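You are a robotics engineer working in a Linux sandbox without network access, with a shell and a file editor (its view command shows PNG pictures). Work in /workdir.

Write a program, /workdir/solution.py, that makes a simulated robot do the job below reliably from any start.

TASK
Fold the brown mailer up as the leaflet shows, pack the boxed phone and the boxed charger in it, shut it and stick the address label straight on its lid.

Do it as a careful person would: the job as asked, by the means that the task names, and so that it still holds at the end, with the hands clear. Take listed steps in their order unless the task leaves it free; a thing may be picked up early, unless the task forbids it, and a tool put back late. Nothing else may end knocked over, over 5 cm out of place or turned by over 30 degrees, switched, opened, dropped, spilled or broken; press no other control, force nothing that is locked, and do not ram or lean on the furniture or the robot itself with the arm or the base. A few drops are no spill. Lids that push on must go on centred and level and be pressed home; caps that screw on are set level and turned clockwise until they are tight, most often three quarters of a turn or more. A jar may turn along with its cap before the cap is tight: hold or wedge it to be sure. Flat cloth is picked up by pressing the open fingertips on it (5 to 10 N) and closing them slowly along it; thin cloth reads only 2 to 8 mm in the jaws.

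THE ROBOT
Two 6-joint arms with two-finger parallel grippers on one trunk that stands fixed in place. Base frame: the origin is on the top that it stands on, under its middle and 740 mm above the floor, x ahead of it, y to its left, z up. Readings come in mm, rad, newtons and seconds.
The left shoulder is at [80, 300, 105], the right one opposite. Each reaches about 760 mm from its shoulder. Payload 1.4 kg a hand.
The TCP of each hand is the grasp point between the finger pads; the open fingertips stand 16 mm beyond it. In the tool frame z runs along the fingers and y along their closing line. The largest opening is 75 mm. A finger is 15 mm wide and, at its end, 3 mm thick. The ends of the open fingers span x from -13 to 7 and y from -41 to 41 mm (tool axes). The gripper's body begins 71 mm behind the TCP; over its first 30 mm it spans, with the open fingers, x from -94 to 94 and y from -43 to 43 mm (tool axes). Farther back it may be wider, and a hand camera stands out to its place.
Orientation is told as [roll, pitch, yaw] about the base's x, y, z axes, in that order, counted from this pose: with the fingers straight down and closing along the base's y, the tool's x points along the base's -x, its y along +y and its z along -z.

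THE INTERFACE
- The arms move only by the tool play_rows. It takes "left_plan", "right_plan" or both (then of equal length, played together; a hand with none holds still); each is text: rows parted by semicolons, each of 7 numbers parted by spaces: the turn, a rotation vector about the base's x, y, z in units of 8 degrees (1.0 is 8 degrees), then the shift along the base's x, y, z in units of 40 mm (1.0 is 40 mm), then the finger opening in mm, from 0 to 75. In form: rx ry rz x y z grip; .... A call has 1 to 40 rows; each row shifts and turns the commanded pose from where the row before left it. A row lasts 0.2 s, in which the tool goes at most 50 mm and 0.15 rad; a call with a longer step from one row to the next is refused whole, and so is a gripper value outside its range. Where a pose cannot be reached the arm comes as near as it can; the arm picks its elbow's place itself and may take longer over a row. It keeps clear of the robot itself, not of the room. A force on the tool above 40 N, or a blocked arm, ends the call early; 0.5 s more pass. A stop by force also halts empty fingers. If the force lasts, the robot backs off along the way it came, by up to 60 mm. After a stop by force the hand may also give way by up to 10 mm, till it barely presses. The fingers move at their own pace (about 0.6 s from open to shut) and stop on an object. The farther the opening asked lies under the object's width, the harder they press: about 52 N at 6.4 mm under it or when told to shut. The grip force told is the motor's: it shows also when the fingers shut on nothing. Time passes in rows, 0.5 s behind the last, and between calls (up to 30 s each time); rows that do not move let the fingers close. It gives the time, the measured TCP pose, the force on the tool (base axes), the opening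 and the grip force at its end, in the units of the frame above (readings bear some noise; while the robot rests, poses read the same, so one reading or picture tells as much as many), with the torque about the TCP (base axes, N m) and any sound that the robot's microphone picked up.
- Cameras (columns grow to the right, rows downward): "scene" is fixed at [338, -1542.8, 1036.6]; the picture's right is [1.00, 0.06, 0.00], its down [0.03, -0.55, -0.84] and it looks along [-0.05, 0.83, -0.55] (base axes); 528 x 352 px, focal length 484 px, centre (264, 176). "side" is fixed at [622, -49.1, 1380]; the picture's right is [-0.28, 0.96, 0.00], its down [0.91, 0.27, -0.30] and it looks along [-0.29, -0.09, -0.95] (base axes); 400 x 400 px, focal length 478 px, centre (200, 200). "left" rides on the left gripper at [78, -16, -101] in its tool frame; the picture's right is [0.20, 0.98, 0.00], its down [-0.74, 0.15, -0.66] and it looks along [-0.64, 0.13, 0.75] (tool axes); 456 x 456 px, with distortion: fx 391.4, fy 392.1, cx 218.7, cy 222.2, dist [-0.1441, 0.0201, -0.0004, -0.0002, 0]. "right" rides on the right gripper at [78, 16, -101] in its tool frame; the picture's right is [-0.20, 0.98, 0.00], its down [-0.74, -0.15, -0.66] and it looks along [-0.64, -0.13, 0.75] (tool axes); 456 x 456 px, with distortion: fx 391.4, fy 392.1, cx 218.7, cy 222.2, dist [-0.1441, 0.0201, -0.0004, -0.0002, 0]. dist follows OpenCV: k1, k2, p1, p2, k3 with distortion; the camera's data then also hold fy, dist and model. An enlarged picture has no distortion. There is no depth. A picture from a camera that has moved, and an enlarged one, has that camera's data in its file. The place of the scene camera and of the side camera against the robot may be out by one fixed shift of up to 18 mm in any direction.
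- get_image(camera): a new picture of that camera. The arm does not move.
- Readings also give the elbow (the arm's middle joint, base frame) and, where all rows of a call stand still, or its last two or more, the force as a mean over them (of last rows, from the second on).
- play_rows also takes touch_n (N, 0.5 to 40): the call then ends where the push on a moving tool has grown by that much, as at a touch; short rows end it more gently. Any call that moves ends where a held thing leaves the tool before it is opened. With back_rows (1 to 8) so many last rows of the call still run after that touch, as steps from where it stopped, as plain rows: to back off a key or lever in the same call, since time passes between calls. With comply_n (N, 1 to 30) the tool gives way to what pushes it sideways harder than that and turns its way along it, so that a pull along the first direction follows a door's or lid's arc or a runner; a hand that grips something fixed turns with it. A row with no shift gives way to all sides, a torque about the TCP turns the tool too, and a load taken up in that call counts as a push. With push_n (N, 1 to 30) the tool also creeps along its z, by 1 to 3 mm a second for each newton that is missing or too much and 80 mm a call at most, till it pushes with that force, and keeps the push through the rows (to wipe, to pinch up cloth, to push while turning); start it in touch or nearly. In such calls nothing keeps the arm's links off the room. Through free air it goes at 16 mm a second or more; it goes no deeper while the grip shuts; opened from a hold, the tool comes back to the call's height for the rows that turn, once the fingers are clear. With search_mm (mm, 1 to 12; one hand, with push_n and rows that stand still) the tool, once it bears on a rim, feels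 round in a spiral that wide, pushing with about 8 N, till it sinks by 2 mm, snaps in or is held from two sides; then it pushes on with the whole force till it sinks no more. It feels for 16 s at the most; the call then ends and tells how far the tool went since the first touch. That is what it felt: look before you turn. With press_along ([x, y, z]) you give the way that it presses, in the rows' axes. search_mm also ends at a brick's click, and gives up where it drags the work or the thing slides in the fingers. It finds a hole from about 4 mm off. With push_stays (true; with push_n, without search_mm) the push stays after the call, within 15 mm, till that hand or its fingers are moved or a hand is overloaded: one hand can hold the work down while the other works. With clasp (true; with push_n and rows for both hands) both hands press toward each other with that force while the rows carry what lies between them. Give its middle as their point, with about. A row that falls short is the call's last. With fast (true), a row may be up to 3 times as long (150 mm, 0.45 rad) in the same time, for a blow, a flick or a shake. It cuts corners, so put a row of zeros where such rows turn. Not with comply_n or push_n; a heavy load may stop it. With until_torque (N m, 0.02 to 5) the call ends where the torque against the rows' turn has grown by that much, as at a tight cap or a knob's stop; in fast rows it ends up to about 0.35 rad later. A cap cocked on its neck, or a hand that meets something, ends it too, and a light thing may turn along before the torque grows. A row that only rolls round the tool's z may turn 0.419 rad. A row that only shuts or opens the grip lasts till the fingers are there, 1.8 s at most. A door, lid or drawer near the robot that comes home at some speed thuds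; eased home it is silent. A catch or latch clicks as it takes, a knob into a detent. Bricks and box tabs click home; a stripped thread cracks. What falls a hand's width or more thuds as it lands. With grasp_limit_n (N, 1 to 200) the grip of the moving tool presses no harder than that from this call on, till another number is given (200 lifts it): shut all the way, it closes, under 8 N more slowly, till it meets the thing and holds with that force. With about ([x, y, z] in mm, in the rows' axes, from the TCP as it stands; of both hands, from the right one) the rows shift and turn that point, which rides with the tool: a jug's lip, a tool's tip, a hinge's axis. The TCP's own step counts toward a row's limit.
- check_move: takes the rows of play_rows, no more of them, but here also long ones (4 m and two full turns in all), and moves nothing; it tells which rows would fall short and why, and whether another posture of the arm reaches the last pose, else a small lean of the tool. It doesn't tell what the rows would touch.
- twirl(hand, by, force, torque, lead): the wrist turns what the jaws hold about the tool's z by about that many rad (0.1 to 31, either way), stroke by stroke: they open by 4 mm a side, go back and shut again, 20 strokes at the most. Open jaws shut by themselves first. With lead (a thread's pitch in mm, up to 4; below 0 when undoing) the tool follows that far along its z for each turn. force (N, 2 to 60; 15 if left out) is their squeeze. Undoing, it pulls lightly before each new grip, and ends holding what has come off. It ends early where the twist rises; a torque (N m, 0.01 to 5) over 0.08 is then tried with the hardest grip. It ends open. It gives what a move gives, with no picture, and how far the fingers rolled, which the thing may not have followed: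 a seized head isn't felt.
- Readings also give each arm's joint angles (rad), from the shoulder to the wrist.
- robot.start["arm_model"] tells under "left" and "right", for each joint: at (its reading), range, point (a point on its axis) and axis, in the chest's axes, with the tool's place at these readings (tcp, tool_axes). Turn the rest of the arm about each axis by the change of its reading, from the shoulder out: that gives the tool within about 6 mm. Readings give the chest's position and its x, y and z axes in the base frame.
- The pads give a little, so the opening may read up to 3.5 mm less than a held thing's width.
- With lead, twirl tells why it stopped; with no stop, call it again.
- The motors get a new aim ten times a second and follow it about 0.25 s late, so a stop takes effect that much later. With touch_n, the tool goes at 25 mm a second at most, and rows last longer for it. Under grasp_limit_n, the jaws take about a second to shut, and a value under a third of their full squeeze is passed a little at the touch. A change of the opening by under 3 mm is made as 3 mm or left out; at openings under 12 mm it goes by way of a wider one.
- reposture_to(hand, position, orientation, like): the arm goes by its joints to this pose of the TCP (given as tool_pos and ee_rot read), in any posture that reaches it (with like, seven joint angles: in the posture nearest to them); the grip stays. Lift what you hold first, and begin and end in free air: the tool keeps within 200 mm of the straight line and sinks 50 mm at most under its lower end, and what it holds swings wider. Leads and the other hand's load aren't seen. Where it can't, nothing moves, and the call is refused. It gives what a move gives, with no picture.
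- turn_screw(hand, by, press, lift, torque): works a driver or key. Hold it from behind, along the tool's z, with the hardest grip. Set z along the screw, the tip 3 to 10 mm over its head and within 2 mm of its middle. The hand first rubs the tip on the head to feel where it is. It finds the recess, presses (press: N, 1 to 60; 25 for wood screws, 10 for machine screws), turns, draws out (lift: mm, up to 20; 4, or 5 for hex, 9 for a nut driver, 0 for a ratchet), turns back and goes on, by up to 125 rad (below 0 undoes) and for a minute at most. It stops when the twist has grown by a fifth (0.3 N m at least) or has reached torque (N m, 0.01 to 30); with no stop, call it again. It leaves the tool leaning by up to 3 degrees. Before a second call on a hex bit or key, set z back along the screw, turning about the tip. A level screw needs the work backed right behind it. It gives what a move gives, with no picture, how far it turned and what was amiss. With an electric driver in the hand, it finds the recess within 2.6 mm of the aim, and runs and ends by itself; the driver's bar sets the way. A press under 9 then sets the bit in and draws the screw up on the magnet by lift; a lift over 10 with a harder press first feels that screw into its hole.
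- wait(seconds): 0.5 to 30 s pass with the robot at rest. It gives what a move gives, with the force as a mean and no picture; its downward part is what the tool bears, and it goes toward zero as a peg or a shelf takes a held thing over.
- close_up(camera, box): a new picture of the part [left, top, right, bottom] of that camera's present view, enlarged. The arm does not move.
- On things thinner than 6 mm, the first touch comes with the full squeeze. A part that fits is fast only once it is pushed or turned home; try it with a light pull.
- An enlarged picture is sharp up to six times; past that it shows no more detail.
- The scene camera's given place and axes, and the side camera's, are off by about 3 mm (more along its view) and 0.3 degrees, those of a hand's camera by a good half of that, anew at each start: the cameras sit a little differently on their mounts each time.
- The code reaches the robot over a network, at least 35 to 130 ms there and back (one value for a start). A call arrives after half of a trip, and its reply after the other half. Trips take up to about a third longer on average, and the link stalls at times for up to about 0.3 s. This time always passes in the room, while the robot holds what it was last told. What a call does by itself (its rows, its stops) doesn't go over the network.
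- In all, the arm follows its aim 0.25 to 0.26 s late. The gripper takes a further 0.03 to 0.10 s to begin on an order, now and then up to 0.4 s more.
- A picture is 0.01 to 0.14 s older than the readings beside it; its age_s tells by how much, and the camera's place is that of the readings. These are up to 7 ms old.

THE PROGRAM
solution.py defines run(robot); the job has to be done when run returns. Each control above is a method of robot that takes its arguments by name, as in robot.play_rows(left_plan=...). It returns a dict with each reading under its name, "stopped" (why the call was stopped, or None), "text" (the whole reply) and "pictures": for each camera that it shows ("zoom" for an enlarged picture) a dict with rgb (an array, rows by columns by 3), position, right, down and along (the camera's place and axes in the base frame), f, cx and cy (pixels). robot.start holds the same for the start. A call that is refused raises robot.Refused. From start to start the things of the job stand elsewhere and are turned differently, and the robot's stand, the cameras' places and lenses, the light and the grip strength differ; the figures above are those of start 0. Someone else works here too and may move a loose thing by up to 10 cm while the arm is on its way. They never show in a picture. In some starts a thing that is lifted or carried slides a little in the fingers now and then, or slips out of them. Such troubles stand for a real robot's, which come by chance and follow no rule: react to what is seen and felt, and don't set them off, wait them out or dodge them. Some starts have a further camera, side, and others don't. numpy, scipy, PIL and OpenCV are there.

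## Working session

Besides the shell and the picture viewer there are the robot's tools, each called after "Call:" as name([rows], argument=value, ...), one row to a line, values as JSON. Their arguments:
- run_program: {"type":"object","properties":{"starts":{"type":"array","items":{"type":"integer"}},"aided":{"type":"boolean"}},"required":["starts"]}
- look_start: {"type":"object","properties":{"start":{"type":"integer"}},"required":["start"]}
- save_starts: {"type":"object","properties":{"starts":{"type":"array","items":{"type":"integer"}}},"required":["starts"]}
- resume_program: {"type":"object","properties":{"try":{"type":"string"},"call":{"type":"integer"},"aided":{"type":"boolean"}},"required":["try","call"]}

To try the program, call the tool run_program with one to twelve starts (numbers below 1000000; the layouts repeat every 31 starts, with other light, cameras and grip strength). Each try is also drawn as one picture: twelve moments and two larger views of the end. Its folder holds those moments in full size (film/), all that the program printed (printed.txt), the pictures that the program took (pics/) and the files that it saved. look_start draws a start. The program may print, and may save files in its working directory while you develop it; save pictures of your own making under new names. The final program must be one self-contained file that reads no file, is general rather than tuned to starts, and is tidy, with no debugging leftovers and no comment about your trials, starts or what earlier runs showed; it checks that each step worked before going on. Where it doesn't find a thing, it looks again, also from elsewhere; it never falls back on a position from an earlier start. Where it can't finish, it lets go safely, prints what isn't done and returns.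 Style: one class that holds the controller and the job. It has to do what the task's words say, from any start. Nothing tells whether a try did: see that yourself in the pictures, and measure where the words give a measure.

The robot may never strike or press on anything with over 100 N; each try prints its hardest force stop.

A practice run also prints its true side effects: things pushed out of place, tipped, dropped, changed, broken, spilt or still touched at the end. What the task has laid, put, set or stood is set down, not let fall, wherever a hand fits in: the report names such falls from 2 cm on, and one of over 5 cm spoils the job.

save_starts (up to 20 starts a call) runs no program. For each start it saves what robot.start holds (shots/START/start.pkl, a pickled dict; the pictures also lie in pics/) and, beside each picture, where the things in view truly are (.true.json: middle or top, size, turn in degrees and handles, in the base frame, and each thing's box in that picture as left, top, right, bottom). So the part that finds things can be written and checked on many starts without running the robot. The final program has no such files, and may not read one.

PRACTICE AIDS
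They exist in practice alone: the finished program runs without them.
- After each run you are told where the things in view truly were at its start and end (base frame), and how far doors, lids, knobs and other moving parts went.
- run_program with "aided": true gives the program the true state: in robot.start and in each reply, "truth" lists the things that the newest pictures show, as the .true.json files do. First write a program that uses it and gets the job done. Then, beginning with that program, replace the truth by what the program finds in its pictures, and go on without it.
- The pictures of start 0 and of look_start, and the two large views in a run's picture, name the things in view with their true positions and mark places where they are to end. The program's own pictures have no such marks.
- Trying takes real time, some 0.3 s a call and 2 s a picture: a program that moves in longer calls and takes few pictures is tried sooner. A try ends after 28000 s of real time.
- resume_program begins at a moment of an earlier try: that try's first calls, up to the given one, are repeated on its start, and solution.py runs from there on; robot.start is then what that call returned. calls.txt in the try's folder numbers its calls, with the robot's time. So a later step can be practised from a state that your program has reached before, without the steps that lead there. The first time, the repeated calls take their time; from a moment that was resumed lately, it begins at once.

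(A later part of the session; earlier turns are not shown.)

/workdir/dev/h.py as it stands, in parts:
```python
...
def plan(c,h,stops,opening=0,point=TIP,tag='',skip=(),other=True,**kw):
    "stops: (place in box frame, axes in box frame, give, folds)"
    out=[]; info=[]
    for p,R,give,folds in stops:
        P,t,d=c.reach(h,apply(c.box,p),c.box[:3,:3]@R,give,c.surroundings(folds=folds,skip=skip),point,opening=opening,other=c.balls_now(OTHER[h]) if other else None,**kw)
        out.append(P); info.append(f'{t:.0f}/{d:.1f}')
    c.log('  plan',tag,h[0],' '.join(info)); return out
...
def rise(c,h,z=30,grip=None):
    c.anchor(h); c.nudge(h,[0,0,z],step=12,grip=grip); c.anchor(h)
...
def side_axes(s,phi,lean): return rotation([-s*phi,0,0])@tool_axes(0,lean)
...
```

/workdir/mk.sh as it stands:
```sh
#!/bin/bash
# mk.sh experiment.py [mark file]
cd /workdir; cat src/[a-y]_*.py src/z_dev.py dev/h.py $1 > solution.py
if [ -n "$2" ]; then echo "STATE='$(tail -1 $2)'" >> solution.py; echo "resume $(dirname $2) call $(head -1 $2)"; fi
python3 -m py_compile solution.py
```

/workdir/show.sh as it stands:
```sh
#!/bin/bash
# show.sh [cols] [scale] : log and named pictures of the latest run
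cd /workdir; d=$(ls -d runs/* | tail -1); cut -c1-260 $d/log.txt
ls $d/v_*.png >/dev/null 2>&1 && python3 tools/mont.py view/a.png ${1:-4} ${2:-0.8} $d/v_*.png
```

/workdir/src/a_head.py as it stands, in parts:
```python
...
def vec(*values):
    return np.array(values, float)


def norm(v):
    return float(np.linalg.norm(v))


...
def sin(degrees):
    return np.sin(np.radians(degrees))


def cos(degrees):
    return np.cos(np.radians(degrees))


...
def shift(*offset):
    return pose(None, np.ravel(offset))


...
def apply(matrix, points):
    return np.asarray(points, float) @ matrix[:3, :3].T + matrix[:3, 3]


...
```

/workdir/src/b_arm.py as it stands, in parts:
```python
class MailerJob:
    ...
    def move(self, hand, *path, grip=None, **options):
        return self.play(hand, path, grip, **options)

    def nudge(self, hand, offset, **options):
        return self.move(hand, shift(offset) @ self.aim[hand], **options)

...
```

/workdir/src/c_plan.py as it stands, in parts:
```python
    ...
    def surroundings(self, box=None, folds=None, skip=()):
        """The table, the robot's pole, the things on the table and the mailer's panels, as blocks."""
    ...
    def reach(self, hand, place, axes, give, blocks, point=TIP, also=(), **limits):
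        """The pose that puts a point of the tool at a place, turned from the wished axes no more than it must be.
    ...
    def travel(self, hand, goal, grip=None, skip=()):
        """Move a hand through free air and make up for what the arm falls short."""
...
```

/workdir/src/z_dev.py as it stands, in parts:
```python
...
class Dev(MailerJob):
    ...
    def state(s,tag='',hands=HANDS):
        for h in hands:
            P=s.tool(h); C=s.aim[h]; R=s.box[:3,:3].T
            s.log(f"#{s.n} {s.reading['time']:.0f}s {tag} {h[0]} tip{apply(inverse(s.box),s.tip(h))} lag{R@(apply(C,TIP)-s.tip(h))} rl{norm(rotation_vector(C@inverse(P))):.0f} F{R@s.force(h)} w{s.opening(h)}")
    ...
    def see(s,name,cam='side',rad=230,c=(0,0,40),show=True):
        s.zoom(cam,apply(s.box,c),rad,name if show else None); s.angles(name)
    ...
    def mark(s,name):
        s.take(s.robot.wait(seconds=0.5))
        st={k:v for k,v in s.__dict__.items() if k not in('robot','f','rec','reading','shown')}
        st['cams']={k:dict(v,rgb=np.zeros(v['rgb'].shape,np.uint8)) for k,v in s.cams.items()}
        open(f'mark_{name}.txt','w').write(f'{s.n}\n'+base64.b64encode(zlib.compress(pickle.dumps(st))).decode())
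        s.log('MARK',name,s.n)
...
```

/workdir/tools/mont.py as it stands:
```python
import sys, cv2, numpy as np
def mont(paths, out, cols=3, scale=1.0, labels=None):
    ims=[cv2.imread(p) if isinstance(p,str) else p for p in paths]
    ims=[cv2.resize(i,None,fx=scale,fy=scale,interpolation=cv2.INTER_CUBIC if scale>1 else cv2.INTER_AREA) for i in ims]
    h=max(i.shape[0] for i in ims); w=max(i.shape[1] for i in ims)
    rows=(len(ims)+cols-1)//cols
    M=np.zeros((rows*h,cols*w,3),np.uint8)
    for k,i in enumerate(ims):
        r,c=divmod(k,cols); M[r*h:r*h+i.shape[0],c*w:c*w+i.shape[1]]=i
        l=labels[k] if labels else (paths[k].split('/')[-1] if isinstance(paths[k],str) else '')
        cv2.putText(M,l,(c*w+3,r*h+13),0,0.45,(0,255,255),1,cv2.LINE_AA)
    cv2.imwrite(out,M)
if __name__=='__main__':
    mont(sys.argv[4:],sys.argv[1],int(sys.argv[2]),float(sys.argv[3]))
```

Call:
resume_program(try="runs/030_start13", call=181, aided=true)

```text
start 13: the program ran to its end; ended at 382 s after 30 calls; force stops 0; side effects: post box is still touched; post box left inner is still touched; picture: runs/031_start13/film.png
truly, at the start (base frame, mm): brown mailer middle [262.0, 17.0, 2.0], turned 92.0 degrees; boxed phone middle [286.0, -343.0, 9.0], turned -174.0 degrees; brown mailer inside top [258.0, 16.0, 3.0], turned 92.0 degrees; boxed charger middle [173.0, -410.0, 10.0], turned 87.0 degrees; address label middle [367.0, 341.0, 75.0], turned 83.0 degrees; label feeder middle [330.0, 346.0, 38.0], turned 83.0 degrees; brown mailer right front ear middle [354.0, 155.0, 2.0], turned to -0.0 degrees (shut 90.0, open 0.0); brown mailer right inner wall middle [254.0, 226.0, 2.0], turned to 0.0 degrees (shut 90.0, open 0.0); brown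 mailer left inner wall middle [270.0, -193.0, 2.0], turned to 0.0 degrees (shut 90.0, open 0.0); brown mailer right wall top middle [255.0, 191.0, 2.0], turned to 0.0 degrees (shut 90.0, open 0.0); brown mailer left front ear middle [364.0, -115.0, 2.0], turned to -0.0 degrees (shut 90.0, open 0.0); brown mailer left wall top middle [268.0, -158.0, 2.0], turned to 0.0 degrees (shut 90.0, open 0.0); brown mailer right outer wall middle [257.0, 156.0, 2.0], turned to 0.0 degrees (shut 90.0, open 0.0); brown mailer left outer wall middle [267.0, -123.0, 2.0], turned to 0.0 degrees (shut 90.0, open 0.0); brown mailer front wall middle [360.0, 20.0, 2.0], turned to 0.0 degrees (shut 90.0, open 0.0); brown mailer right back ear middle [160.0, 148.0, 2.0], turned to 0.0 degrees (shut 90.0, open 0.0)
truly, at the end (base frame, mm): brown mailer middle [317.0, -96.0, 2.0], turned -114.0 degrees; boxed phone middle [297.0, -363.0, 9.0], turned -165.0 degrees; brown mailer inside top [320.0, -97.0, 3.0], turned -114.0 degrees; boxed charger middle [173.0, -410.0, 10.0], turned 87.0 degrees; address label middle [367.0, 341.0, 75.0], turned 83.0 degrees; brown mailer left inner wall middle [364.0, 11.0, 72.0], turned to 68.7 degrees (shut 90.0, open 0.0); brown mailer left wall top middle [375.0, 37.0, 57.0], turned to 33.3 degrees (shut 90.0, open 0.0); brown mailer left front ear middle [323.0, 20.0, 35.0], turned to 82.5 degrees (shut 90.0, open 0.0); brown mailer front wall middle [252.0, -67.0, 33.0], turned to 82.8 degrees (shut 90.0, open 0.0); brown mailer left outer wall middle [368.0, 20.0, 27.0], turned to 54.9 degrees (shut 90.0, open 0.0); brown mailer right outer wall middle [260.0, -224.0, 2.0], turned to 0.4 degrees (shut 90.0, open 0.0); brown mailer left back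 ear middle [398.0, -13.0, 35.0], turned to 82.5 degrees (shut 90.0, open 0.0); brown mailer right front ear middle [196.0, -190.0, 31.0], turned to -3.8 degrees (shut 90.0, open 0.0); brown mailer back wall middle [381.0, -124.0, 33.0], turned to 82.8 degrees (shut 90.0, open 0.0); brown mailer left lid wing middle [447.0, -21.0, 129.0], turned to 4.3 degrees (shut 90.0, open 0.0); brown mailer right wall top middle [246.0, -256.0, 2.0], turned to -0.0 degrees (shut 90.0, open 0.0)
truly, parts that move: brown mailer right front ear turns from 90 (shut) to 0 (open) degrees: -0 at the start, -3.9 to -0 on the way, -3.8 at the end; brown mailer right inner wall turns from 90 (shut) to 0 (open) degrees: 0 at the start, 0 to 0 on the way, -0 at the end; brown mailer left inner wall turns from 90 (shut) to 0 (open) degrees: 0 at the start, 0 to 121.4 on the way, 68.7 at the end; brown mailer right wall top turns from 90 (shut) to 0 (open) degrees: 0 at the start, 0 to 0 on the way, -0 at the end; brown mailer left front ear turns from 90 (shut) to 0 (open) degrees: -0 at the start, -3.9 to 149.2 on the way, 82.5 at the end; brown mailer left wall top turns from 90 (shut) to 0 (open) degrees: 0 at the start, 0 to 64.1 on the way, 33.3 at the end; brown mailer right outer wall turns from 90 (shut) to 0 (open) degrees: 0 at the start, 0 to 0.8 on the way, 0.4 at the end; brown mailer left outer wall turns from 90 (shut) to 0 (open) degrees: 0 at the start, -0.1 to 92.1 on the way, 54.9 at the end
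```

```bash
cd /workdir && ./show.sh 4 0.9
```

```text
  plan side l 0/0.0 0/0.0 0/0.4 0/0.0 0/0.0 0/0.0 0/0.0 0/0.0
#183 360s raised l tip[  15.7 -112.7  102.4] lag[-0.7  0.9  2.1] rl1 F[-2.9 -1.9  0.9] w0.0
  T#184 raised [317. -96.   2.] 156 0 back=81 front=79 be-=89 fe-=89 i-=5 w-=4 o-=86 r-=6 lid=-6? be+=-15? fe+=-4 flap=-1?
  plan phi 45 w 57 l 0/0.0
#187 363s roll l tip[  14.3 -104.3   72.9] lag[ 5.  -3.6 -6.1] rl3 F[-3.1 -0.4  3. ] w56.9
  T#188 roll94 [317. -96.   2.] 156 0 back=81 front=79 be-=96 fe-=94 i-=12 w-=4 o-=91 r-=33 lid=-6? be+=-15? fe+=-4 flap=-1?
  plan phi 38 w 55 l 0/0.0
#189 364s roll l tip[ 15.1 -93.9  61.5] lag[ 3.4 -2.1 -4.8] rl2 F[ 3.9 -2.   2.6] w53.9
  T#190 roll78 [317. -96.   2.] 156 0 back=81 front=79 be-=101 fe-=99 i-=12 w-=4? o-=92 r-=59 lid=-6? be+=-15 fe+=-4 flap=-1?
  plan phi 27 w 48 l 0/0.0
#193 367s roll l tip[ 14.  -89.7  50.8] lag[ 5.3 -5.7 -7.5] rl3 F[-1.2 -0.6  5.2] w48.6
  T#194 roll62 [317. -96.   2.] 156 0 back=81 front=80 be-=101 fe-=100 i-=39 w-=4? o-=92 r-=62 lid=-6? be+=-15 fe+=-4 flap=-1?
  plan phi 18 w 41 l 0/0.0
#195 369s roll l tip[ 13.1 -92.4  41.2] lag[ 5.6 -4.2 -4.9] rl2 F[-2.2 -1.4  4.7] w39.0
  T#196 roll48 [317. -96.   2.] 156 0 back=81 front=80 be-=92 fe-=93 i-=71 w-=4? o-=90 r-=58 lid=-6? be+=-15 fe+=-4 flap=-1?
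  plan phi 11 w 31 l 0/0.0
#199 372s roll l tip[ 13.7 -96.4  32.6] lag[ 9.2 -3.2 -2.5] rl2 F[-1.3  0.2 -1.9] w29.3
  T#200 roll37 [317. -96.   2.] 156 0 back=81 front=81 be-=89 fe-=89 i-=97 w-=4? o-=89 r-=54 lid=-6? be+=-15 fe+=-4 flap=-1?
  plan phi 3 w 19 l 0/1.6
   >> stopped in row 4 (left hand): the held thing left the tool; the commanded pose is now the measured one
#204 376s roll l tip[  13.2 -101.4   30.7] lag[ 5.6 -1.4 -0.1] rl1 F[-5.4  1.6  0.7] w17.5
  T#205 roll31 [317. -96.   2.] 156 0 back=82 front=82 be-=90 fe-=90 i-=112 w-=4? o-=90 r-=54 lid=-6? be+=-15 fe+=-4 flap=-1?
  plan  l 9/1.6
MARK rolled 206
#207 379s squeeze l tip[  13.1 -105.    30.2] lag[ 1.9  0.  -0.2] rl1 F[ 3.8 -1.5  0. ] w8.2
  T#208 squeeze [317. -96.   2.] 156 0 back=83 front=83 be-=90 fe-=90 i-=121 w-=4? o-=90 r-=58 lid=-6? be+=-15 fe+=-4 flap=-1?
  T#211 off [317. -96.   2.] 156 0 back=83 front=83 be-=82 fe-=82 i-=69 w-=4 o-=55 r-=33 lid=-6? be+=-15? fe+=-4 flap=-1?
```

View /workdir/view/a.png

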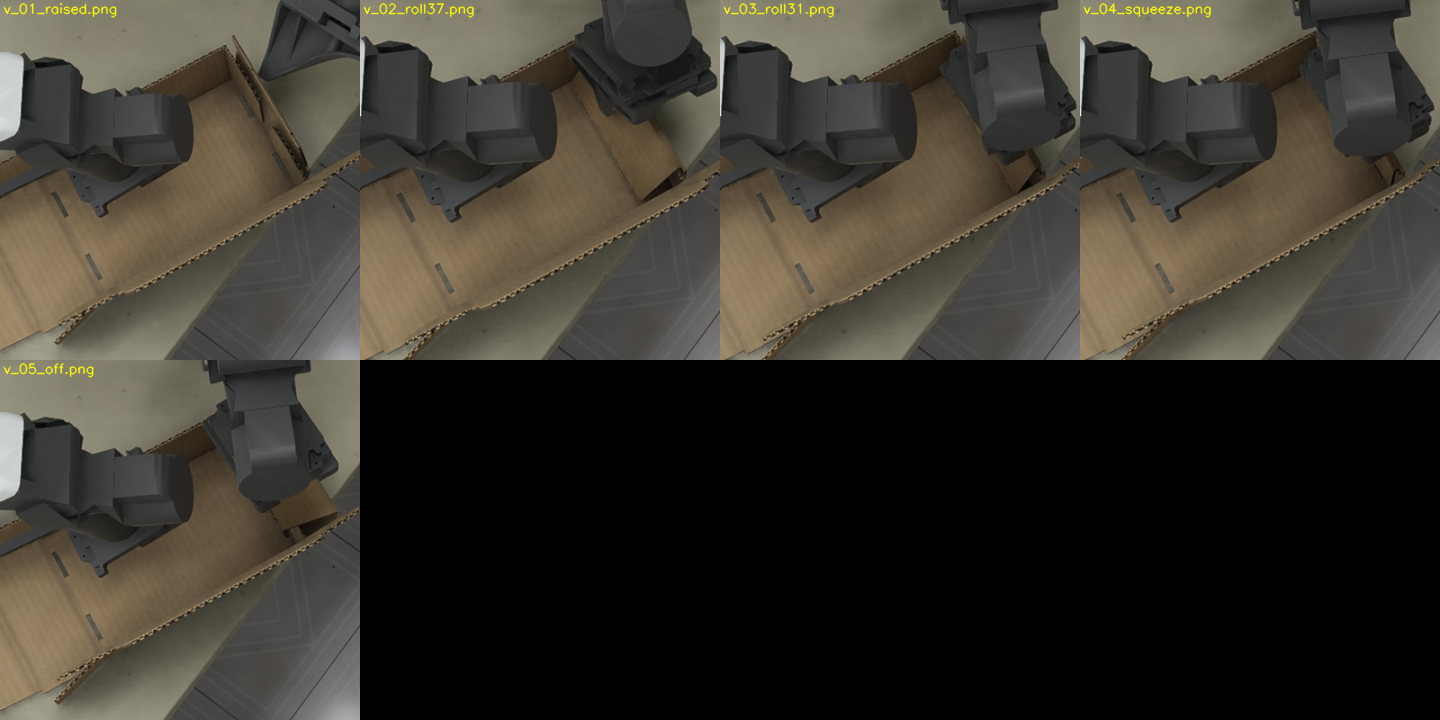

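```bash
cd /workdir && cat > dev/x8.py <<'E'
def exp(c):
    h='left'; s=-1
    P,=plan(c,h,[([15,s*105,42],side_axes(s,0,25),(0,12,0),{})],10,skip=[(n,s) for n in('outer','rim','inner','front ear','back ear')])
    c.move(h,P,step=5)
    for g in (6,12):
        c.move(h,grip=0,rest=5,grasp_limit_n=g,tag='squeeze'); c.see('squeeze',rad=150,show=False)
        for k in range(3):
            c.nudge(h,[0,0,-7],step=2,tag='down'); c.see('down',rad=150,show=False)
        c.move(h,grip=20); c.move(h,P,step=5); c.see('open',rad=150,show=False)
    c.move(h,grip=30); rise(c,h,60); c.see('off',rad=170)
E
./mk.sh dev/x8.py runs/031_start13/mark_rolled.txt
```

```text
resume runs/031_start13 call 206
```

Call:
resume_program(try="runs/031_start13", call=206, aided=true)

```text
start 13: the program ran to its end; ended at 401 s after 26 calls; force stops 0; side effects: post box is still touched; picture: runs/032_start13/film.png
truly, at the start (base frame, mm): brown mailer middle [262.0, 17.0, 2.0], turned 92.0 degrees; boxed phone middle [286.0, -343.0, 9.0], turned -174.0 degrees; brown mailer inside top [258.0, 16.0, 3.0], turned 92.0 degrees; boxed charger middle [173.0, -410.0, 10.0], turned 87.0 degrees; address label middle [367.0, 341.0, 75.0], turned 83.0 degrees; label feeder middle [330.0, 346.0, 38.0], turned 83.0 degrees; brown mailer right front ear middle [354.0, 155.0, 2.0], turned to -0.0 degrees (shut 90.0, open 0.0); brown mailer right inner wall middle [254.0, 226.0, 2.0], turned to 0.0 degrees (shut 90.0, open 0.0); brown mailer left inner wall middle [270.0, -193.0, 2.0], turned to 0.0 degrees (shut 90.0, open 0.0); brown mailer right wall top middle [255.0, 191.0, 2.0], turned to 0.0 degrees (shut 90.0, open 0.0); brown mailer left front ear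 middle [364.0, -115.0, 2.0], turned to -0.0 degrees (shut 90.0, open 0.0); brown mailer left wall top middle [268.0, -158.0, 2.0], turned to 0.0 degrees (shut 90.0, open 0.0); brown mailer right outer wall middle [257.0, 156.0, 2.0], turned to 0.0 degrees (shut 90.0, open 0.0); brown mailer left outer wall middle [267.0, -123.0, 2.0], turned to 0.0 degrees (shut 90.0, open 0.0); brown mailer front wall middle [360.0, 20.0, 2.0], turned to 0.0 degrees (shut 90.0, open 0.0); brown mailer right back ear middle [160.0, 148.0, 2.0], turned to 0.0 degrees (shut 90.0, open 0.0)
truly, at the end (base frame, mm): brown mailer middle [317.0, -95.0, 2.0], turned -114.0 degrees; boxed phone middle [297.0, -363.0, 9.0], turned -165.0 degrees; brown mailer inside top [321.0, -97.0, 3.0], turned -114.0 degrees; boxed charger middle [173.0, -410.0, 10.0], turned 87.0 degrees; address label middle [367.0, 341.0, 75.0], turned 83.0 degrees; brown mailer left inner wall middle [365.0, 14.0, 70.0], turned to 71.6 degrees (shut 90.0, open 0.0); brown mailer front wall middle [253.0, -67.0, 33.0], turned to 83.2 degrees (shut 90.0, open 0.0); brown mailer left wall top middle [377.0, 40.0, 54.0], turned to 32.8 degrees (shut 90.0, open 0.0); brown mailer left front ear middle [324.0, 21.0, 35.0], turned to 81.8 degrees (shut 90.0, open 0.0); brown mailer right outer wall middle [261.0, -224.0, 2.0], turned to 0.3 degrees (shut 90.0, open 0.0); brown mailer right front ear middle [197.0, -190.0, 31.0], turned to -3.8 degrees (shut 90.0, open 0.0); brown mailer left outer wall middle [369.0, 22.0, 26.0], turned to 51.3 degrees (shut 90.0, open 0.0); brown mailer left back ear middle [398.0, -12.0, 35.0], turned to 81.9 degrees (shut 90.0, open 0.0); brown mailer back wall middle [381.0, -124.0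, 33.0], turned to 83.2 degrees (shut 90.0, open 0.0); brown mailer left lid wing middle [446.0, -21.0, 129.0], turned to 4.3 degrees (shut 90.0, open 0.0); brown mailer right wall top middle [247.0, -256.0, 2.0], turned to -0.0 degrees (shut 90.0, open 0.0)
truly, parts that move: brown mailer right front ear turns from 90 (shut) to 0 (open) degrees: -0 at the start, -3.8 to -0 on the way, -3.8 at the end; brown mailer right inner wall turns from 90 (shut) to 0 (open) degrees: 0 at the start, 0 to 0 on the way, -0 at the end; brown mailer left inner wall turns from 90 (shut) to 0 (open) degrees: 0 at the start, 0 to 121.5 on the way, 71.6 at the end; brown mailer right wall top turns from 90 (shut) to 0 (open) degrees: 0 at the start, 0 to 0 on the way, -0 at the end; brown mailer left front ear turns from 90 (shut) to 0 (open) degrees: -0 at the start, -0 to 100.8 on the way, 81.8 at the end; brown mailer left wall top turns from 90 (shut) to 0 (open) degrees: 0 at the start, 0 to 64.1 on the way, 32.8 at the end; brown mailer right outer wall turns from 90 (shut) to 0 (open) degrees: 0 at the start, 0 to 0.8 on the way, 0.3 at the end; brown mailer left outer wall turns from 90 (shut) to 0 (open) degrees: 0 at the start, 0 to 92.1 on the way, 51.3 at the end
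```

```bash
cd /workdir && ./show.sh 4 0.9
```

```text
  plan  l 4/1.6
#208 381s squeeze l tip[  14.4 -104.4   41.8] lag[ 0.6 -0.6  0.2] rl0 F[ 1.2 -0.6  0.1] w11.6
  T#209 squeeze [317. -96.   2.] 156 0 back=83 front=83 be-=90 fe-=90 i-=119 w-=4? o-=90 r-=53 lid=-6? be+=-15 fe+=-4 flap=-1?
#210 383s down l tip[  15.  -105.    38.7] lag[-0.   0.  -3.7] rl1 F[-3.8  1.9 13.6] w8.2
  T#211 down [317. -96.   2.] 156 0 back=83 front=83 be-=90 fe-=90 i-=122 w-=4? o-=90 r-=58 lid=-6? be+=-15 fe+=-4 flap=-1?
#212 385s down l tip[  14.5 -105.7   32.7] lag[ 0.5  0.7 -4.7] rl1 F[ 0.4 -1.   7.1] w9.1
  T#213 down [317. -96.   2.] 156 0 back=83 front=83 be-=90 fe-=90 i-=119 w-=4? o-=90 r-=60 lid=-6? be+=-15 fe+=-4 flap=-1?
#214 386s down l tip[  14.8 -105.3   26. ] lag[ 0.2  0.3 -5. ] rl1 F[ 0.5 -1.2  8. ] w9.1
  T#215 down [317. -96.   2.] 156 0 back=83 front=83 be-=90 fe-=90 i-=119 w-=4? o-=90 r-=60 lid=-6? be+=-15 fe+=-4 flap=-1?
  T#218 open [317. -96.   2.] 156 0 back=83 front=83 be-=89 fe-=89 i-=110 w-=4? o-=89 r-=49 lid=-6? be+=-15 fe+=-4 flap=-1?
#219 391s squeeze l tip[  15.1 -105.6   40.7] lag[-0.1  0.6  1.3] rl0 F[-3.1  0.7 -0.3] w8.5
  T#220 squeeze [317. -96.   2.] 156 0 back=83 front=83 be-=90 fe-=90 i-=121 w-=4? o-=90 r-=58 lid=-6? be+=-15 fe+=-4 flap=-1?
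#221 393s down l tip[  15.7 -105.2   39.3] lag[-0.7  0.2 -4.3] rl1 F[-0.5  0.8  8.2] w8.5
  T#222 down [317. -96.   2.] 156 0 back=83 front=83 be-=90 fe-=90 i-=120 w-=4? o-=90 r-=59 lid=-6? be+=-15 fe+=-4 flap=-1?
#223 394s down l tip[  15.4 -106.    37.9] lag[-0.4  1.  -9.9] rl1 F[-0.5  0.8 19.1] w8.5
  T#224 down [317. -96.   2.] 156 0 back=83 front=83 be-=90 fe-=90 i-=119 w-=4? o-=90 r-=60 lid=-6? be+=-15 fe+=-4 flap=-1?
#225 395s down l tip[  17.5 -106.2   33.5] lag[ -2.5   1.2 -12.5] rl1 F[ 2.9 -2.2 25.9] w8.6
  T#226 down [317. -96.   2.] 156 0 back=83 front=83 be-=90 fe-=90 i-=119 w-=4? o-=90 r-=61 lid=-6? be+=-15 fe+=-4 flap=-1?
  T#229 open [317. -96.   2.] 156 0 back=83 front=83 be-=89 fe-=89 i-=111 w-=4? o-=89 r-=47 lid=-6? be+=-15 fe+=-4 flap=-1?
  T#232 off [317. -95.   2.] 156 0 back=83 front=83 be-=82 fe-=82 i-=72 w-=4 o-=51 r-=33 lid=-6? be+=-15? fe+=-4 flap=-1?
```

```bash
cd /workdir && cat > dev/x8.py <<'E'
def exp(c):
    h='left'; s=-1; X=-15; X2=15; lean=25
    g=(0,12,0); sk=[(n,s) for n in('outer','rim','inner','front ear','back ear')]
    R=lambda phi:side_axes(s,phi,lean)
    arc=lambda a,r=103:[X+(X2-X)*min(1,a/50),s*(108.2+r*cos(a)-14*sin(a)*(a<60)),1.5+r*sin(a)]
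    W=plan(c,h,[([X,s*265,25],R(54),g,{}),([X,s*260,-12],R(54),g,{}),([X,s*212,-12],R(54),g,{})]+[(arc(a),R(54),g,{}) for a in(10,30,50,70,88)],skip=sk,tag='side')
    c.travel(h,W[0],0); c.move(h,*W[1:],step=8)
    def go(U,L,show=False,push=0):
        d=np.subtract(L,U); w=norm(d); phi=np.degrees(np.arctan2(-d[1],d[0]))
        P,t,d_=c.reach(h,apply(c.box,[X2,s*L[0],L[1]]),c.box[:3,:3]@R(phi),g,c.surroundings(skip=sk),(-3,-s*w/2,16),opening=w)
        P=shift(0,0,-push)@P
        if not c.move(h,P,grip=[w],step=5): c.move(h,P,grip=[w],step=5)
        c.state(f'phi {phi:.0f} w {w:.0f} t {t:.0f}',[h]); c.see(f'roll{phi:.0f}',rad=150,show=show)
    go((84,94),(124,54)); go((74,76),(112,36))
    c.mark('flat')
    e=22
    for phi,push in((56,0),(56,6),(56,12),(45,12),(35,10),(25,10),(15,8),(6,8),(0,8)):
        U=vec(100.2,65.7)+e*vec(-sin(phi),-cos(phi)); w=(109.7-U[0])/cos(phi); L=U+w*vec(cos(phi),-sin(phi))
        go(U,L,phi in(56,25,0) and push>7,push)
    c.move(h,grip=0,rest=3,tag='squeeze'); c.see('squeeze',rad=150,show=False)
    c.move(h,grip=30); rise(c,h,60); c.see('off',rad=170)
E
./mk.sh dev/x8.py runs/030_start13/mark_ready.txt
```

```text
resume runs/030_start13 call 181
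```

Call:
resume_program(try="runs/030_start13", call=181, aided=true)

```text
start 13: the program ran to its end; ended at 389 s after 35 calls; force stops 0; side effects: post box is still touched; picture: runs/033_start13/film.png
truly, at the start (base frame, mm): brown mailer middle [262.0, 17.0, 2.0], turned 92.0 degrees; boxed phone middle [286.0, -343.0, 9.0], turned -174.0 degrees; brown mailer inside top [258.0, 16.0, 3.0], turned 92.0 degrees; boxed charger middle [173.0, -410.0, 10.0], turned 87.0 degrees; address label middle [367.0, 341.0, 75.0], turned 83.0 degrees; label feeder middle [330.0, 346.0, 38.0], turned 83.0 degrees; brown mailer right front ear middle [354.0, 155.0, 2.0], turned to -0.0 degrees (shut 90.0, open 0.0); brown mailer right inner wall middle [254.0, 226.0, 2.0], turned to 0.0 degrees (shut 90.0, open 0.0); brown mailer left inner wall middle [270.0, -193.0, 2.0], turned to 0.0 degrees (shut 90.0, open 0.0); brown mailer right wall top middle [255.0, 191.0, 2.0], turned to 0.0 degrees (shut 90.0, open 0.0); brown mailer left front ear middle [364.0, -115.0, 2.0], turned to -0.0 degrees (shut 90.0, open 0.0); brown mailer left wall top middle [268.0, -158.0, 2.0], turned to 0.0 degrees (shut 90.0, open 0.0); brown mailer right outer wall middle [257.0, 156.0, 2.0], turned to 0.0 degrees (shut 90.0, open 0.0); brown mailer left outer wall middle [267.0, -123.0, 2.0], turned to 0.0 degrees (shut 90.0, open 0.0); brown mailer front wall middle [360.0, 20.0, 2.0], turned to 0.0 degrees (shut 90.0, open 0.0); brown mailer right back ear middle [160.0, 148.0, 2.0], turned to 0.0 degrees (shut 90.0, open 0.0)
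truly, at the end (base frame, mm): brown mailer middle [317.0, -97.0, 2.0], turned -114.0 degrees; boxed phone middle [296.0, -364.0, 9.0], turned -165.0 degrees; brown mailer inside top [321.0, -98.0, 3.0], turned -114.0 degrees; boxed charger middle [173.0, -410.0, 10.0], turned 87.0 degrees; address label middle [367.0, 341.0, 75.0], turned 83.0 degrees; brown mailer left inner wall middle [365.0, 12.0, 70.0], turned to 66.5 degrees (shut 90.0, open 0.0); brown mailer front wall middle [253.0, -69.0, 33.0], turned to 83.4 degrees (shut 90.0, open 0.0); brown mailer left wall top middle [376.0, 38.0, 55.0], turned to 39.6 degrees (shut 90.0, open 0.0); brown mailer left front ear middle [324.0, 19.0, 35.0], turned to 82.1 degrees (shut 90.0, open 0.0); brown mailer left outer wall middle [369.0, 20.0, 26.0], turned to 51.8 degrees (shut 90.0, open 0.0); brown mailer right outer wall middle [261.0, -225.0, 2.0], turned to 0.3 degrees (shut 90.0, open 0.0); brown mailer right front ear middle [197.0, -191.0, 31.0], turned to -3.8 degrees (shut 90.0, open 0.0); brown mailer left back ear middle [398.0, -13.0, 35.0], turned to 82.2 degrees (shut 90.0, open 0.0); brown mailer back wall middle [381.0, -125.0, 33.0], turned to 83.4 degrees (shut 90.0, open 0.0); brown mailer left lid wing middle [446.0, -22.0, 129.0], turned to 4.3 degrees (shut 90.0, open 0.0); brown mailer right wall top middle [247.0, -257.0, 2.0], turned to -0.0 degrees (shut 90.0, open 0.0)
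truly, parts that move: brown mailer right front ear turns from 90 (shut) to 0 (open) degrees: -0 at the start, -3.8 to -0 on the way, -3.8 at the end; brown mailer right inner wall turns from 90 (shut) to 0 (open) degrees: 0 at the start, 0 to 0 on the way, -0 at the end; brown mailer left inner wall turns from 90 (shut) to 0 (open) degrees: 0 at the start, 0 to 114.5 on the way, 66.5 at the end; brown mailer right wall top turns from 90 (shut) to 0 (open) degrees: 0 at the start, 0 to 0 on the way, -0 at the end; brown mailer left front ear turns from 90 (shut) to 0 (open) degrees: -0 at the start, -0 to 101.7 on the way, 82.1 at the end; brown mailer left wall top turns from 90 (shut) to 0 (open) degrees: 0 at the start, 0 to 71.2 on the way, 39.6 at the end; brown mailer right outer wall turns from 90 (shut) to 0 (open) degrees: 0 at the start, 0 to 0.8 on the way, 0.3 at the end; brown mailer left outer wall turns from 90 (shut) to 0 (open) degrees: 0 at the start, 0 to 92.3 on the way, 51.8 at the end
```

```bash
cd /workdir && ./show.sh 4 0.9 | sed 's/lid=.*//'
```

```text
  plan side l 0/0.0 0/0.0 0/0.4 0/0.0 0/0.0 0/0.0 0/0.0 0/0.0
#184 362s phi 45 w 57 t 0 l tip[  13.4 -100.3   80.9] lag[ 1.6 -3.7 -6.9] rl3 F[ 0.1 -0.6  3.9] w57.0
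  T#185 roll45 [317. -96.   2.] 156 0 back=81 front=79 be-=96 fe-=95 i-=13 w-=4 o-=91 r-=26 
#186 364s phi 46 w 55 t 0 l tip[ 12.5 -91.3  61.3] lag[ 2.5 -1.7 -5.3] rl2 F[ 0.1 -2.8  5. ] w54.6
  T#187 roll46 [317. -96.   2.] 156 0 back=81 front=79 be-=100 fe-=98 i-=12 w-=4 o-=92 r-=55 
MARK flat 188
#189 366s phi 56 w 50 t 0 l tip[  7.5 -95.8  46.9] lag[  7.5  -0.1 -14.1] rl4 F[ 1.3 -6.7 11.7] w50.5
  T#190 roll56 [317. -96.   2.] 156 0 back=81 front=79 be-=104 fe-=102 i-=20 w-=4? o-=92 r-=66 
#191 368s phi 56 w 50 t 0 l tip[  6.8 -95.5  43.2] lag[  8.2  -0.3 -16.4] rl5 F[  4.  -11.9  14.6] w50.8
  T#192 roll56 [317. -96.   2.] 156 0 back=81 front=80 be-=103 fe-=101 i-=32 w-=4? o-=92 r-=63 
#193 368s phi 56 w 50 t 0 l tip[  6.3 -95.8  39.8] lag[  8.7  -0.  -19. ] rl6 F[  2.8 -14.9  15.1] w50.5
  T#194 roll56 [317. -96.   2.] 156 0 back=81 front=80 be-=101 fe-=99 i-=51 w-=4? o-=92 r-=57 
#195 370s phi 45 w 35 t 0 l tip[  6.1 -96.3  40.6] lag[  8.9  -0.9 -15. ] rl4 F[  4.3 -10.8  11.9] w35.8
  T#196 roll45 [317. -98.   2.] 156 0 back=82 front=81 be-=95 fe-=95 i-=72 w-=4? o-=91 r-=60 
   >> stopped in row 2 (left hand): the held thing left the tool; the commanded pose is now the measured one
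#198 373s phi 35 w 27 t 0 l tip[  5.9 -96.8  41.7] lag[  9.1  -1.9 -11.7] rl3 F[ 6.6 -9.7 15.4] w26.4
  T#199 roll35 [317. -98.   2.] 156 0 back=82 front=82 be-=92 fe-=92 i-=82 w-=4? o-=90 r-=63 
   >> stopped in row 2 (left hand): the held thing left the tool; the commanded pose is now the measured one
#201 376s phi 25 w 21 t 0 l tip[  5.6 -99.7  40.9] lag[ 9.4 -0.6 -9.5] rl3 F[ 5.6 -6.4 14.2] w20.5
  T#202 roll25 [317. -98.   2.] 156 0 back=83 front=82 be-=89 fe-=89 i-=89 w-=4 o-=89 r-=68 
   >> stopped in row 2 (left hand): the held thing left the tool; the commanded pose is now the measured one
#204 379s phi 15 w 16 t 0 l tip[   3.9 -103.1   40.5] lag[11.1  1.  -6.1] rl4 F[-3.1  3.2 13.1] w13.8
  T#205 roll15 [317. -98.   2.] 156 0 back=83 front=83 be-=89 fe-=89 i-=101 w-=4 o-=89 r-=71 
   >> stopped in row 2 (left hand): the held thing left the tool; the commanded pose is now the measured one
#207 382s phi 6 w 12 t 0 l tip[   8.4 -105.2   37.1] lag[ 6.6  1.4 -1.9] rl3 F[-0.7  4.   2.5] w9.8
  T#208 roll6 [317. -97.   2.] 156 0 back=84 front=84 be-=90 fe-=90 i-=111 w-=4? o-=90 r-=69 
   >> stopped in row 2 (left hand): the held thing left the tool; the commanded pose is now the measured one
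#210 385s phi -0 w 10 t 0 l tip[  10.7 -104.1   37.2] lag[ 4.3 -0.9 -1.5] rl1 F[-5.2  1.   3.5] w8.9
  T#211 roll-0 [317. -97.   2.] 156 0 back=84 front=84 be-=90 fe-=90 i-=114 w-=4? o-=90 r-=65 
#212 386s squeeze l tip[  11.  -104.8   37.2] lag[ 4.  -0.1 -1.5] rl1 F[-4.4  1.7  2.4] w8.4
  T#213 squeeze [317. -97.   2.] 156 0 back=84 front=83 be-=90 fe-=90 i-=114 w-=4? o-=90 r-=66 
  T#216 off [317. -97.   2.] 156 0 back=83 front=83 be-=82 fe-=82 i-=66 w-=4 o-=52 r-=40 
```

```bash
cd /workdir && grep -v plan runs/018_start13/log.txt | cut -c1-150 | tail -16; for r in 025 026 027; do echo == $r; grep -E "T#" runs/${r}_start13/log.txt | cut -c1-130 | head -14; done
```

```text
  T#13 in [296.  14.   2.] 2 0 
#14 27s 60 r tip[103.6 -48.9  31.7] lag[-16.7   3.9   7.3] rl3 F[11.  -2.2  1. ] w0.0
  T#15 60 [296.  12.   2.] 1 0 front=57
#16 30s 120 r tip[ 60.  -43.2  41.7] lag[-20.7  -1.8   0. ] rl4 F[ 8.7 -0.   0.7] w0.0
  T#17 120 [296.  12.   2.] 1 0 front=108
#20 33s 135 r tip[ 44.7 -45.2  34. ] lag[-13.9  -6.   -4.3] rl3 F[-0.3 -0.8  1.5] w0.0
  T#21 135 [296.  12.   2.] 1 0 front=133
#24 36s 150 r tip[ 43.2 -42.8  27.3] lag[-32.  -12.5 -10.6] rl7 F[7.5 0.4 6.2] w0.0
  T#25 150 [296.  12.   2.] 1 0 front=138 fe-=-6 fe+=-6
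#28 38s 165 r tip[ 44.  -38.7  21.7] lag[-36.2 -18.  -18.4] rl9 F[ 5.8 -1.1 12.5] w0.0
  T#29 165 [296.  12.   2.] 1 0 front=142 fe-=-15 fe+=-15
#32 40s 175 r tip[ 47.2 -36.1  16.4] lag[-40.4 -21.7 -21.5] rl10 F[ 6.1 -1.7 14.6] w0.0
  T#33 175 [296.  12.   2.] 1 0 front=142 fe-=-16 fe+=-16
  T#36 off [296.  11.   2.] 1 0 front=84 fe-=-4 fe+=-4
  T#38 off [296.  11.   2.] 1 0 front=84 fe-=-4 fe+=-4
MARK front 39
== 025
  T#131 S3 [259. 219.   2.] 82 0 back=77 front=84 fe-=-4 w-=1 lid=-21 be+=-1? fe+=-2
  T#140 ear [274. 204.  18.] 82 14 back=39 front=82 fe-=-4? w-=1 lid=-16 be+=-1 fe+=-2? flap=4
  T#142 ear off [274. 205.  18.] 82 14 back=48 front=82 fe-=-4 w-=1 lid=-23 be+=-1 fe+=-2? flap=1
  T#148 ear [274. 208.   2.] 82 0 back=51 front=82 fe-=-4 w-=1 lid=-23 fe+=-2? flap=1
  T#150 ear off [274. 208.   2.] 82 0 back=51 front=82 fe-=-4 w-=1 lid=-23 fe+=-2? flap=1
  T#151 ears [274. 208.   2.] 82 0 back=51 front=82 fe-=-4 w-=1 lid=-23 fe+=-2? flap=1
== 026
  T#131 S3 [306. -61.   2.] 159 0 back=70 front=84 fe-=-4 w-=1? lid=-25 fe+=-4 flap=-1?
  T#140 ear [325. -48.   2.] 153 0 back=68 front=108 w-=1? lid=-24? fe+=-4 flap=-1?
  T#142 ear off [327. -47.   2.] 152 0 back=68 front=84 w-=1? lid=-24? fe+=-4 flap=-1?
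  T#147 ear [327. -46.   2.] 152 0 back=61 front=84 be-=140 w-=1 lid=-24 fe+=-4 flap=-1?
  T#149 ear off [327. -46.   2.] 152 0 back=61 front=84 be-=73 w-=1 lid=-24? fe+=-4 flap=-1?
  T#150 ears [327. -46.   2.] 152 0 back=61 front=84 be-=73 w-=1 lid=-24? fe+=-4 flap=-1?
== 027
  T#159 ear [335. -34.   2.] 152 0 back=63 front=75 be-=73 fe-=158 w-=1? lid=-24? fe+=-4 flap=-1?
  T#161 ear off [335. -34.   2.] 152 0 back=63 front=73 be-=73 fe-=83 w-=1? lid=-24? fe+=-4 flap=-1?
  T#166 raised [336. -33.   2.] 152 0 back=63 front=73 be-=73 fe-=83 lid=-24? fe+=-4 flap=-1?
  T#168 roll90 [336. -33.   2.] 152 0 back=63 front=73 be-=73 fe-=83 lid=-24? fe+=-4 flap=-1?
  T#170 roll72 [336. -32.   2.] 152 0 back=62 front=73 be-=73 fe-=83 lid=-24? fe+=-4 flap=-1?
  T#172 roll52 [336. -32.   2.] 152 0 back=62 front=73 be-=73 fe-=83 lid=-24? fe+=-4 flap=-1?
  T#174 roll38 [336. -32.   2.] 152 0 back=62 front=73 be-=73 fe-=83 lid=-24? fe+=-4 flap=-1?
  T#176 roll31 [336. -32.   2.] 152 0 back=62 front=73 be-=73 fe-=83 lid=-24? fe+=-4 flap=-1?
  T#178 squeeze [336. -32.   2.] 152 0 back=62 front=73 be-=73 fe-=83 lid=-24? fe+=-4 flap=-1?
  T#181 off [336. -32.   2.] 152 0 back=62 front=73 be-=73 fe-=83 lid=-24? fe+=-4 flap=-1?
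```

```bash
cd /workdir && for r in 020 021 022 023 024; do echo == $r; grep -E "T#|^#" runs/${r}_start13/log.txt | cut -c1-125 | tail -15; done; cat dev/x2.py
```

```text
== 020
#68 94s down r tip[-79.2 -53.4  51.4] lag[-2.  -1.6 -5.7] rl2 F[-2.5 -3.   5.4] w0.0
  T#69 down [316. 101.   2.] 99 0 back=3 front=84 fe-=-4? lid=132 fe+=-4 flap=-2
#70 97s 115 r tip[-53.6 -51.5  45.4] lag[14.6 -3.5 -3.7] rl2 F[-24.   -0.1  17. ] w0.0
  T#71 115 [314. 105.   2.] 101 0 back=15 front=83 fe-=-4? w-=-5 lid=138 fe+=-4 w+=-5 flap=-70
#73 99s 125 l tip[ 9.5 25.8  0.2] lag[-4.5 -5.8  6.8] rl2 F[13.5  0.3 24.1] w0.0
#73 99s 125 r tip[-43.3 -52.3  40.3] lag[18.8 -9.  -7.2] rl3 F[-25.    3.4  23.4] w0.0
  T#74 125 [312. 108.   2.] 104 0 back=19 front=83 fe-=-4? w-=-12 lid=141 fe+=-4 w+=-12 flap=-91
#75 100s 135 l tip[ 9.9 25.   3.9] lag[-4.9 -5.   3.1] rl2 F[ 7.8  2.5 12.6] w0.0
#75 100s 135 r tip[-45.7 -53.9  43.7] lag[0. 0. 0.] rl0 F[-5.8 -3.5  7.4] w0.0
  T#76 135 [312. 109.   2.] 104 0 back=17 front=83 fe-=-4? w-=-14 lid=141 fe+=-4 w+=-14 flap=-88
#78 103s 142 l tip[13.1 26.7  4.6] lag[-8.1 -6.7  2.4] rl4 F[4.3 0.5 5.1] w0.0
#78 103s 142 r tip[-39.6 -53.5  41.4] lag[0. 0. 0.] rl0 F[-8.8  0.6  9.4] w0.0
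  T#79 142 [309. 112.   2.] 106 0 back=17 front=83 fe-=-4? w-=-18 lid=143 fe+=-4 w+=-18 flap=-91
  T#81 off [309. 112.   2.] 106 0 back=4 front=83 fe-=-4? w-=-5 lid=83 fe+=-4 w+=-5 flap=-50
  T#82 off [309. 112.   2.] 106 0 back=4 front=83 fe-=-4? w-=-5 lid=83 fe+=-4 w+=-5 flap=-50
== 021
#56 70s carried l tip[64.2 43.4 35.3] lag[0.2 3.9 0.3] rl0 F[ 0.8 -2.2 20.5] w2.3
  T#59 turned [316. 101.   2.] 99 0 front=84 fe-=-4 fe+=-4
#63 80s hold l tip[11.2 21.2  0.4] lag[ 0.8 -1.2  6.6] rl1 F[ 9.8  0.6 23.8] w0.0
#65 86s in r tip[-294.8  -59.6  -23.7] lag[2.8 4.6 5.7] rl2 F[-3.3 -4.7 -0.2] w0.0
#66 88s slide r tip[-239.2  -69.6   -4.7] lag[0. 0. 0.] rl0 F[-0.8  2.9  1.3] w0.0
  T#67 slide [314. 107.   2.] 100 0 back=4 front=83 fe-=-4 lid=7 fe+=-4 flap=28
#68 90s under r tip[-210.4  -79.9  -14.3] lag[0. 0. 0.] rl0 F[-1.5  2.8  0.3] w0.0
  T#69 under [299. 127.   2.] 104 0 front=82 fe-=-4 lid=4 fe+=-4 flap=46
#70 95s 65 r tip[-148.9  -82.     0.3] lag[0. 0. 0.] rl0 F[-8.7 -1.7  4.1] w0.0
  T#71 65 [267. 164.   2.] 112 0 front=88 fe-=-4? lid=10 fe+=-4 flap=54
#72 100s 115 r tip[-35.7 -50.8  43.4] lag[-4.8 -4.2 -3.5] rl2 F[-7.   4.5  3.3] w0.0
  T#73 115 [253. 190.   2.] 116 0 back=12 front=88 fe-=-4? lid=41 fe+=-4 flap=31
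== 022
#71 97s 65 r tip[-85.4 -58.1  29.8] lag[ 7.7  3.1 10.1] rl3 F[-6.9 -1.9 -1.7] w0.0
  T#72 65 [311. 108.   2.] 104 0 back=44 front=83 fe-=-4? lid=26 fe+=-4
#73 99s 115 r tip[-49.2 -54.5  35.1] lag[ 8.7 -0.5  4.8] rl2 F[-9.4  0.6  2.2] w0.0
  T#74 115 [311. 108.   2.] 104 0 back=94 front=83 fe-=-4? lid=14 fe+=-4
#77 102s 125 l tip[13.2 24.2  3.7] lag[-1.2 -4.2  3.3] rl1 F[ 8.6  0.8 19.3] w0.0
#77 102s 125 r tip[-43.7 -55.3  38.2] lag[17.9 -1.2 13.7] rl5 F[-10.9   5.3  -0.7] w0.0
  T#78 125 [311. 108.   2.] 104 0 back=102 front=83 fe-=-4? lid=4 fe+=-4
#81 105s 135 l tip[13.1 24.2  3.7] lag[-1.1 -4.2  3.3] rl1 F[ 8.5 -0.2 19.5] w0.0
#81 105s 135 r tip[-31.5 -57.2  38.4] lag[3.5 5.6 1.6] rl2 F[-3.4 -4.9  4.9] w0.0
  T#82 135 [311. 108.   2.] 104 0 back=118 front=83 fe-=-4? lid=-20 fe+=-4
#85 108s 142 l tip[13.  24.3  3.7] lag[-1.  -4.3  3.3] rl1 F[ 8.4 -0.1 20. ] w0.0
#85 108s 142 r tip[-27.4 -56.4  34.3] lag[ -6.3  10.5 -13.2] rl4 F[-2.7 -6.3  8.1] w0.0
  T#86 142 [311. 108.   2.] 104 0 back=124 front=83 fe-=-4? lid=-28 fe+=-4
  T#88 off [311. 108.   2.] 105 0 back=62 front=83 fe-=-4? lid=-3 fe+=-4
  T#89 off [311. 108.   2.] 105 0 back=62 front=83 fe-=-4? lid=-3 fe+=-4
== 023
  T#66 down [328. 101.   1.] 99 0 back=9 front=84 fe-=-4? w-=2 lid=30 fe+=-4
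#67 94s under r tip[-124.1  -85.5  -17.3] lag[14.1  3.5  3.3] rl2 F[-16.9  -4.4  -0.7] w0.0
  T#68 under [328. 101.   2.] 99 0 back=4 front=84 fe-=-4 w-=2 lid=48 fe+=-4
#69 97s 65 r tip[-87.1 -82.8  28.2] lag[11.2  0.8 11.7] rl3 F[-8.1 -8.1 -1.7] w0.0
  T#70 65 [327. 102.   2.] 99 0 back=50 front=84 fe-=-4? w-=1 lid=20 fe+=-4
#71 99s 115 r tip[-48.9 -83.5  37.1] lag[10.2  1.5  2.7] rl2 F[-9.   4.6  2.6] w0.0
  T#72 115 [327. 102.   1.] 100 0 back=107 front=84 fe-=-4 w-=1 lid=-9 fe+=-4
#73 100s 130 r tip[-41.  -82.6  37.1] lag[12.1  2.   2.8] rl2 F[-11.3   5.5   1.5] w0.0
  T#74 130 [327. 102.   1.] 100 0 back=116 front=84 fe-=-4 w-=1 lid=-23 fe+=-4
#75 101s 140 r tip[-33.7 -82.5  33. ] lag[12.6  2.6  1.7] rl2 F[-13.3   3.    4.4] w0.0
  T#76 140 [327. 102.   1.] 100 0 back=127 front=84 fe-=-4 w-=1 lid=-36 fe+=-4
#77 102s 146 r tip[-30.3 -82.1  30.2] lag[13.   2.7 -0.3] rl2 F[-10.3  -1.    6.5] w0.0
  T#78 146 [327. 102.   2.] 100 0 back=132 front=84 fe-=-4 w-=1 lid=-44 fe+=-4
  T#80 off [327. 102.   2.] 100 0 back=59 front=84 fe-=-4? w-=1 lid=-16 fe+=-4 flap=-1
  T#81 off [327. 102.   2.] 100 0 back=59 front=84 fe-=-4? w-=1 lid=-16 fe+=-4 flap=-1
== 024
#95 136s in r tip[-28.3 -37.5  33.1] lag[ 7.2 -2.5 -1.2] rl1 F[-11.8   4.4   4.5] w0.0
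  T#96 in [327. 101.   1.] 100 0 back=134 front=83 fe-=-4? w-=1 lid=-42 fe+=-4 flap=-1?
  T#98 in [327. 102.   1.] 100 0 back=134 front=83 fe-=-4? w-=1 lid=-42 fe+=-4 flap=-1?
  T#100 off [327. 102.   1.] 100 0 back=73 front=83 fe-=-4 w-=1 lid=-18 fe+=-4 flap=-1
  T#102 off+10 [327. 101.   1.] 100 0 back=73 front=83 fe-=-4 w-=1 lid=-18 fe+=-4 flap=-1
#103 174s in r tip[-24.3 -37.5  32.5] lag[ 8.2 -2.5 -6.9] rl1 F[-11.4   3.4   8.7] w0.0
  T#104 in [327. 101.   1.] 100 0 back=138 front=83 be-=-5 fe-=-4 w-=1 lid=-46 be+=-5 fe+=-4 flap=-1?
  T#106 off [327. 101.   1.] 100 0 back=73 front=83 fe-=-4 w-=1 lid=-19 fe+=-4 flap=-2
  T#108 off+10 [327. 101.   1.] 99 0 back=73 front=83 fe-=-4 w-=1 lid=-19 fe+=-4 flap=-2
#109 193s in r tip[-24.8 -36.7  30.7] lag[ 8.7 -3.3 -5.1] rl1 F[-12.8   2.3   9.5] w0.0
  T#110 in [327. 101.   1.] 100 0 back=139 front=83 be-=-7 fe-=-4 w-=1 lid=-47 be+=-7 fe+=-4 flap=-2?
  T#112 in [328. 102.   1.] 100 0 back=140 front=83 be-=-10 fe-=-4 w-=1 lid=-49 be+=-10 fe+=-4 flap=-2?
  T#114 off [328. 102.   1.] 100 0 back=76 front=83 fe-=-4 w-=1 lid=-25 fe+=-4 flap=-1
  T#116 off+10 [328. 101.   1.] 100 0 back=76 front=83 fe-=-4 w-=1 lid=-25 fe+=-4 flap=-1
  T#119 end [328. 101.   2.] 100 0 back=76 front=83 fe-=-4 w-=1 lid=-25 fe+=-4 flap=-1
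def exp(c):
    setup(c); cam=np.array(c.cams['side']['position']); c.log(cam)
    p=vec(560,-120,330)
    for spin,g in((0,75),(0,0),(90,0),(-90,75)):
        z=unit(vec(1,0.3,0)); v=unit(p-cam); z=unit(z-v*(z@v)); R=np.array([v,np.cross(z,v),z]).T@rotation([0,0,spin])
        c.travel({'right':[pose(R,p)]},{'right':g}); c.move('right',rest=3)
        c.zoom('side',p-z*70,140,f'h{spin}_{g}'); c.rec[-1]['tool']=c.tool('right')
    c.box=np.eye(4)
    # arm to arm clearance
    c.travel({'right':[tip_pose(tool_axes(180,10),[380,-250,100])],'left':[tip_pose(tool_axes(180,10),[380,60,100])]},{'left':0,'right':0})
    for name,Rl,Rr in(('par',tool_axes(180,10),tool_axes(180,10)),('camsout',tool_axes(90,15),tool_axes(-90,15)),('camsout35',tool_axes(90,35),tool_axes(-90,35)),('roll30',tool_axes(180,10,-30),tool_axes(180,10,30))):
        c.travel({'right':[tip_pose(Rr,[380,-200,60])],'left':[tip_pose(Rl,[380,40,60])]})
        r=c.robot.check_move(right_plan=';'.join(['0 0 0 0 0.15 0 0']*40)); c.log(name,r['text'][:400])
```

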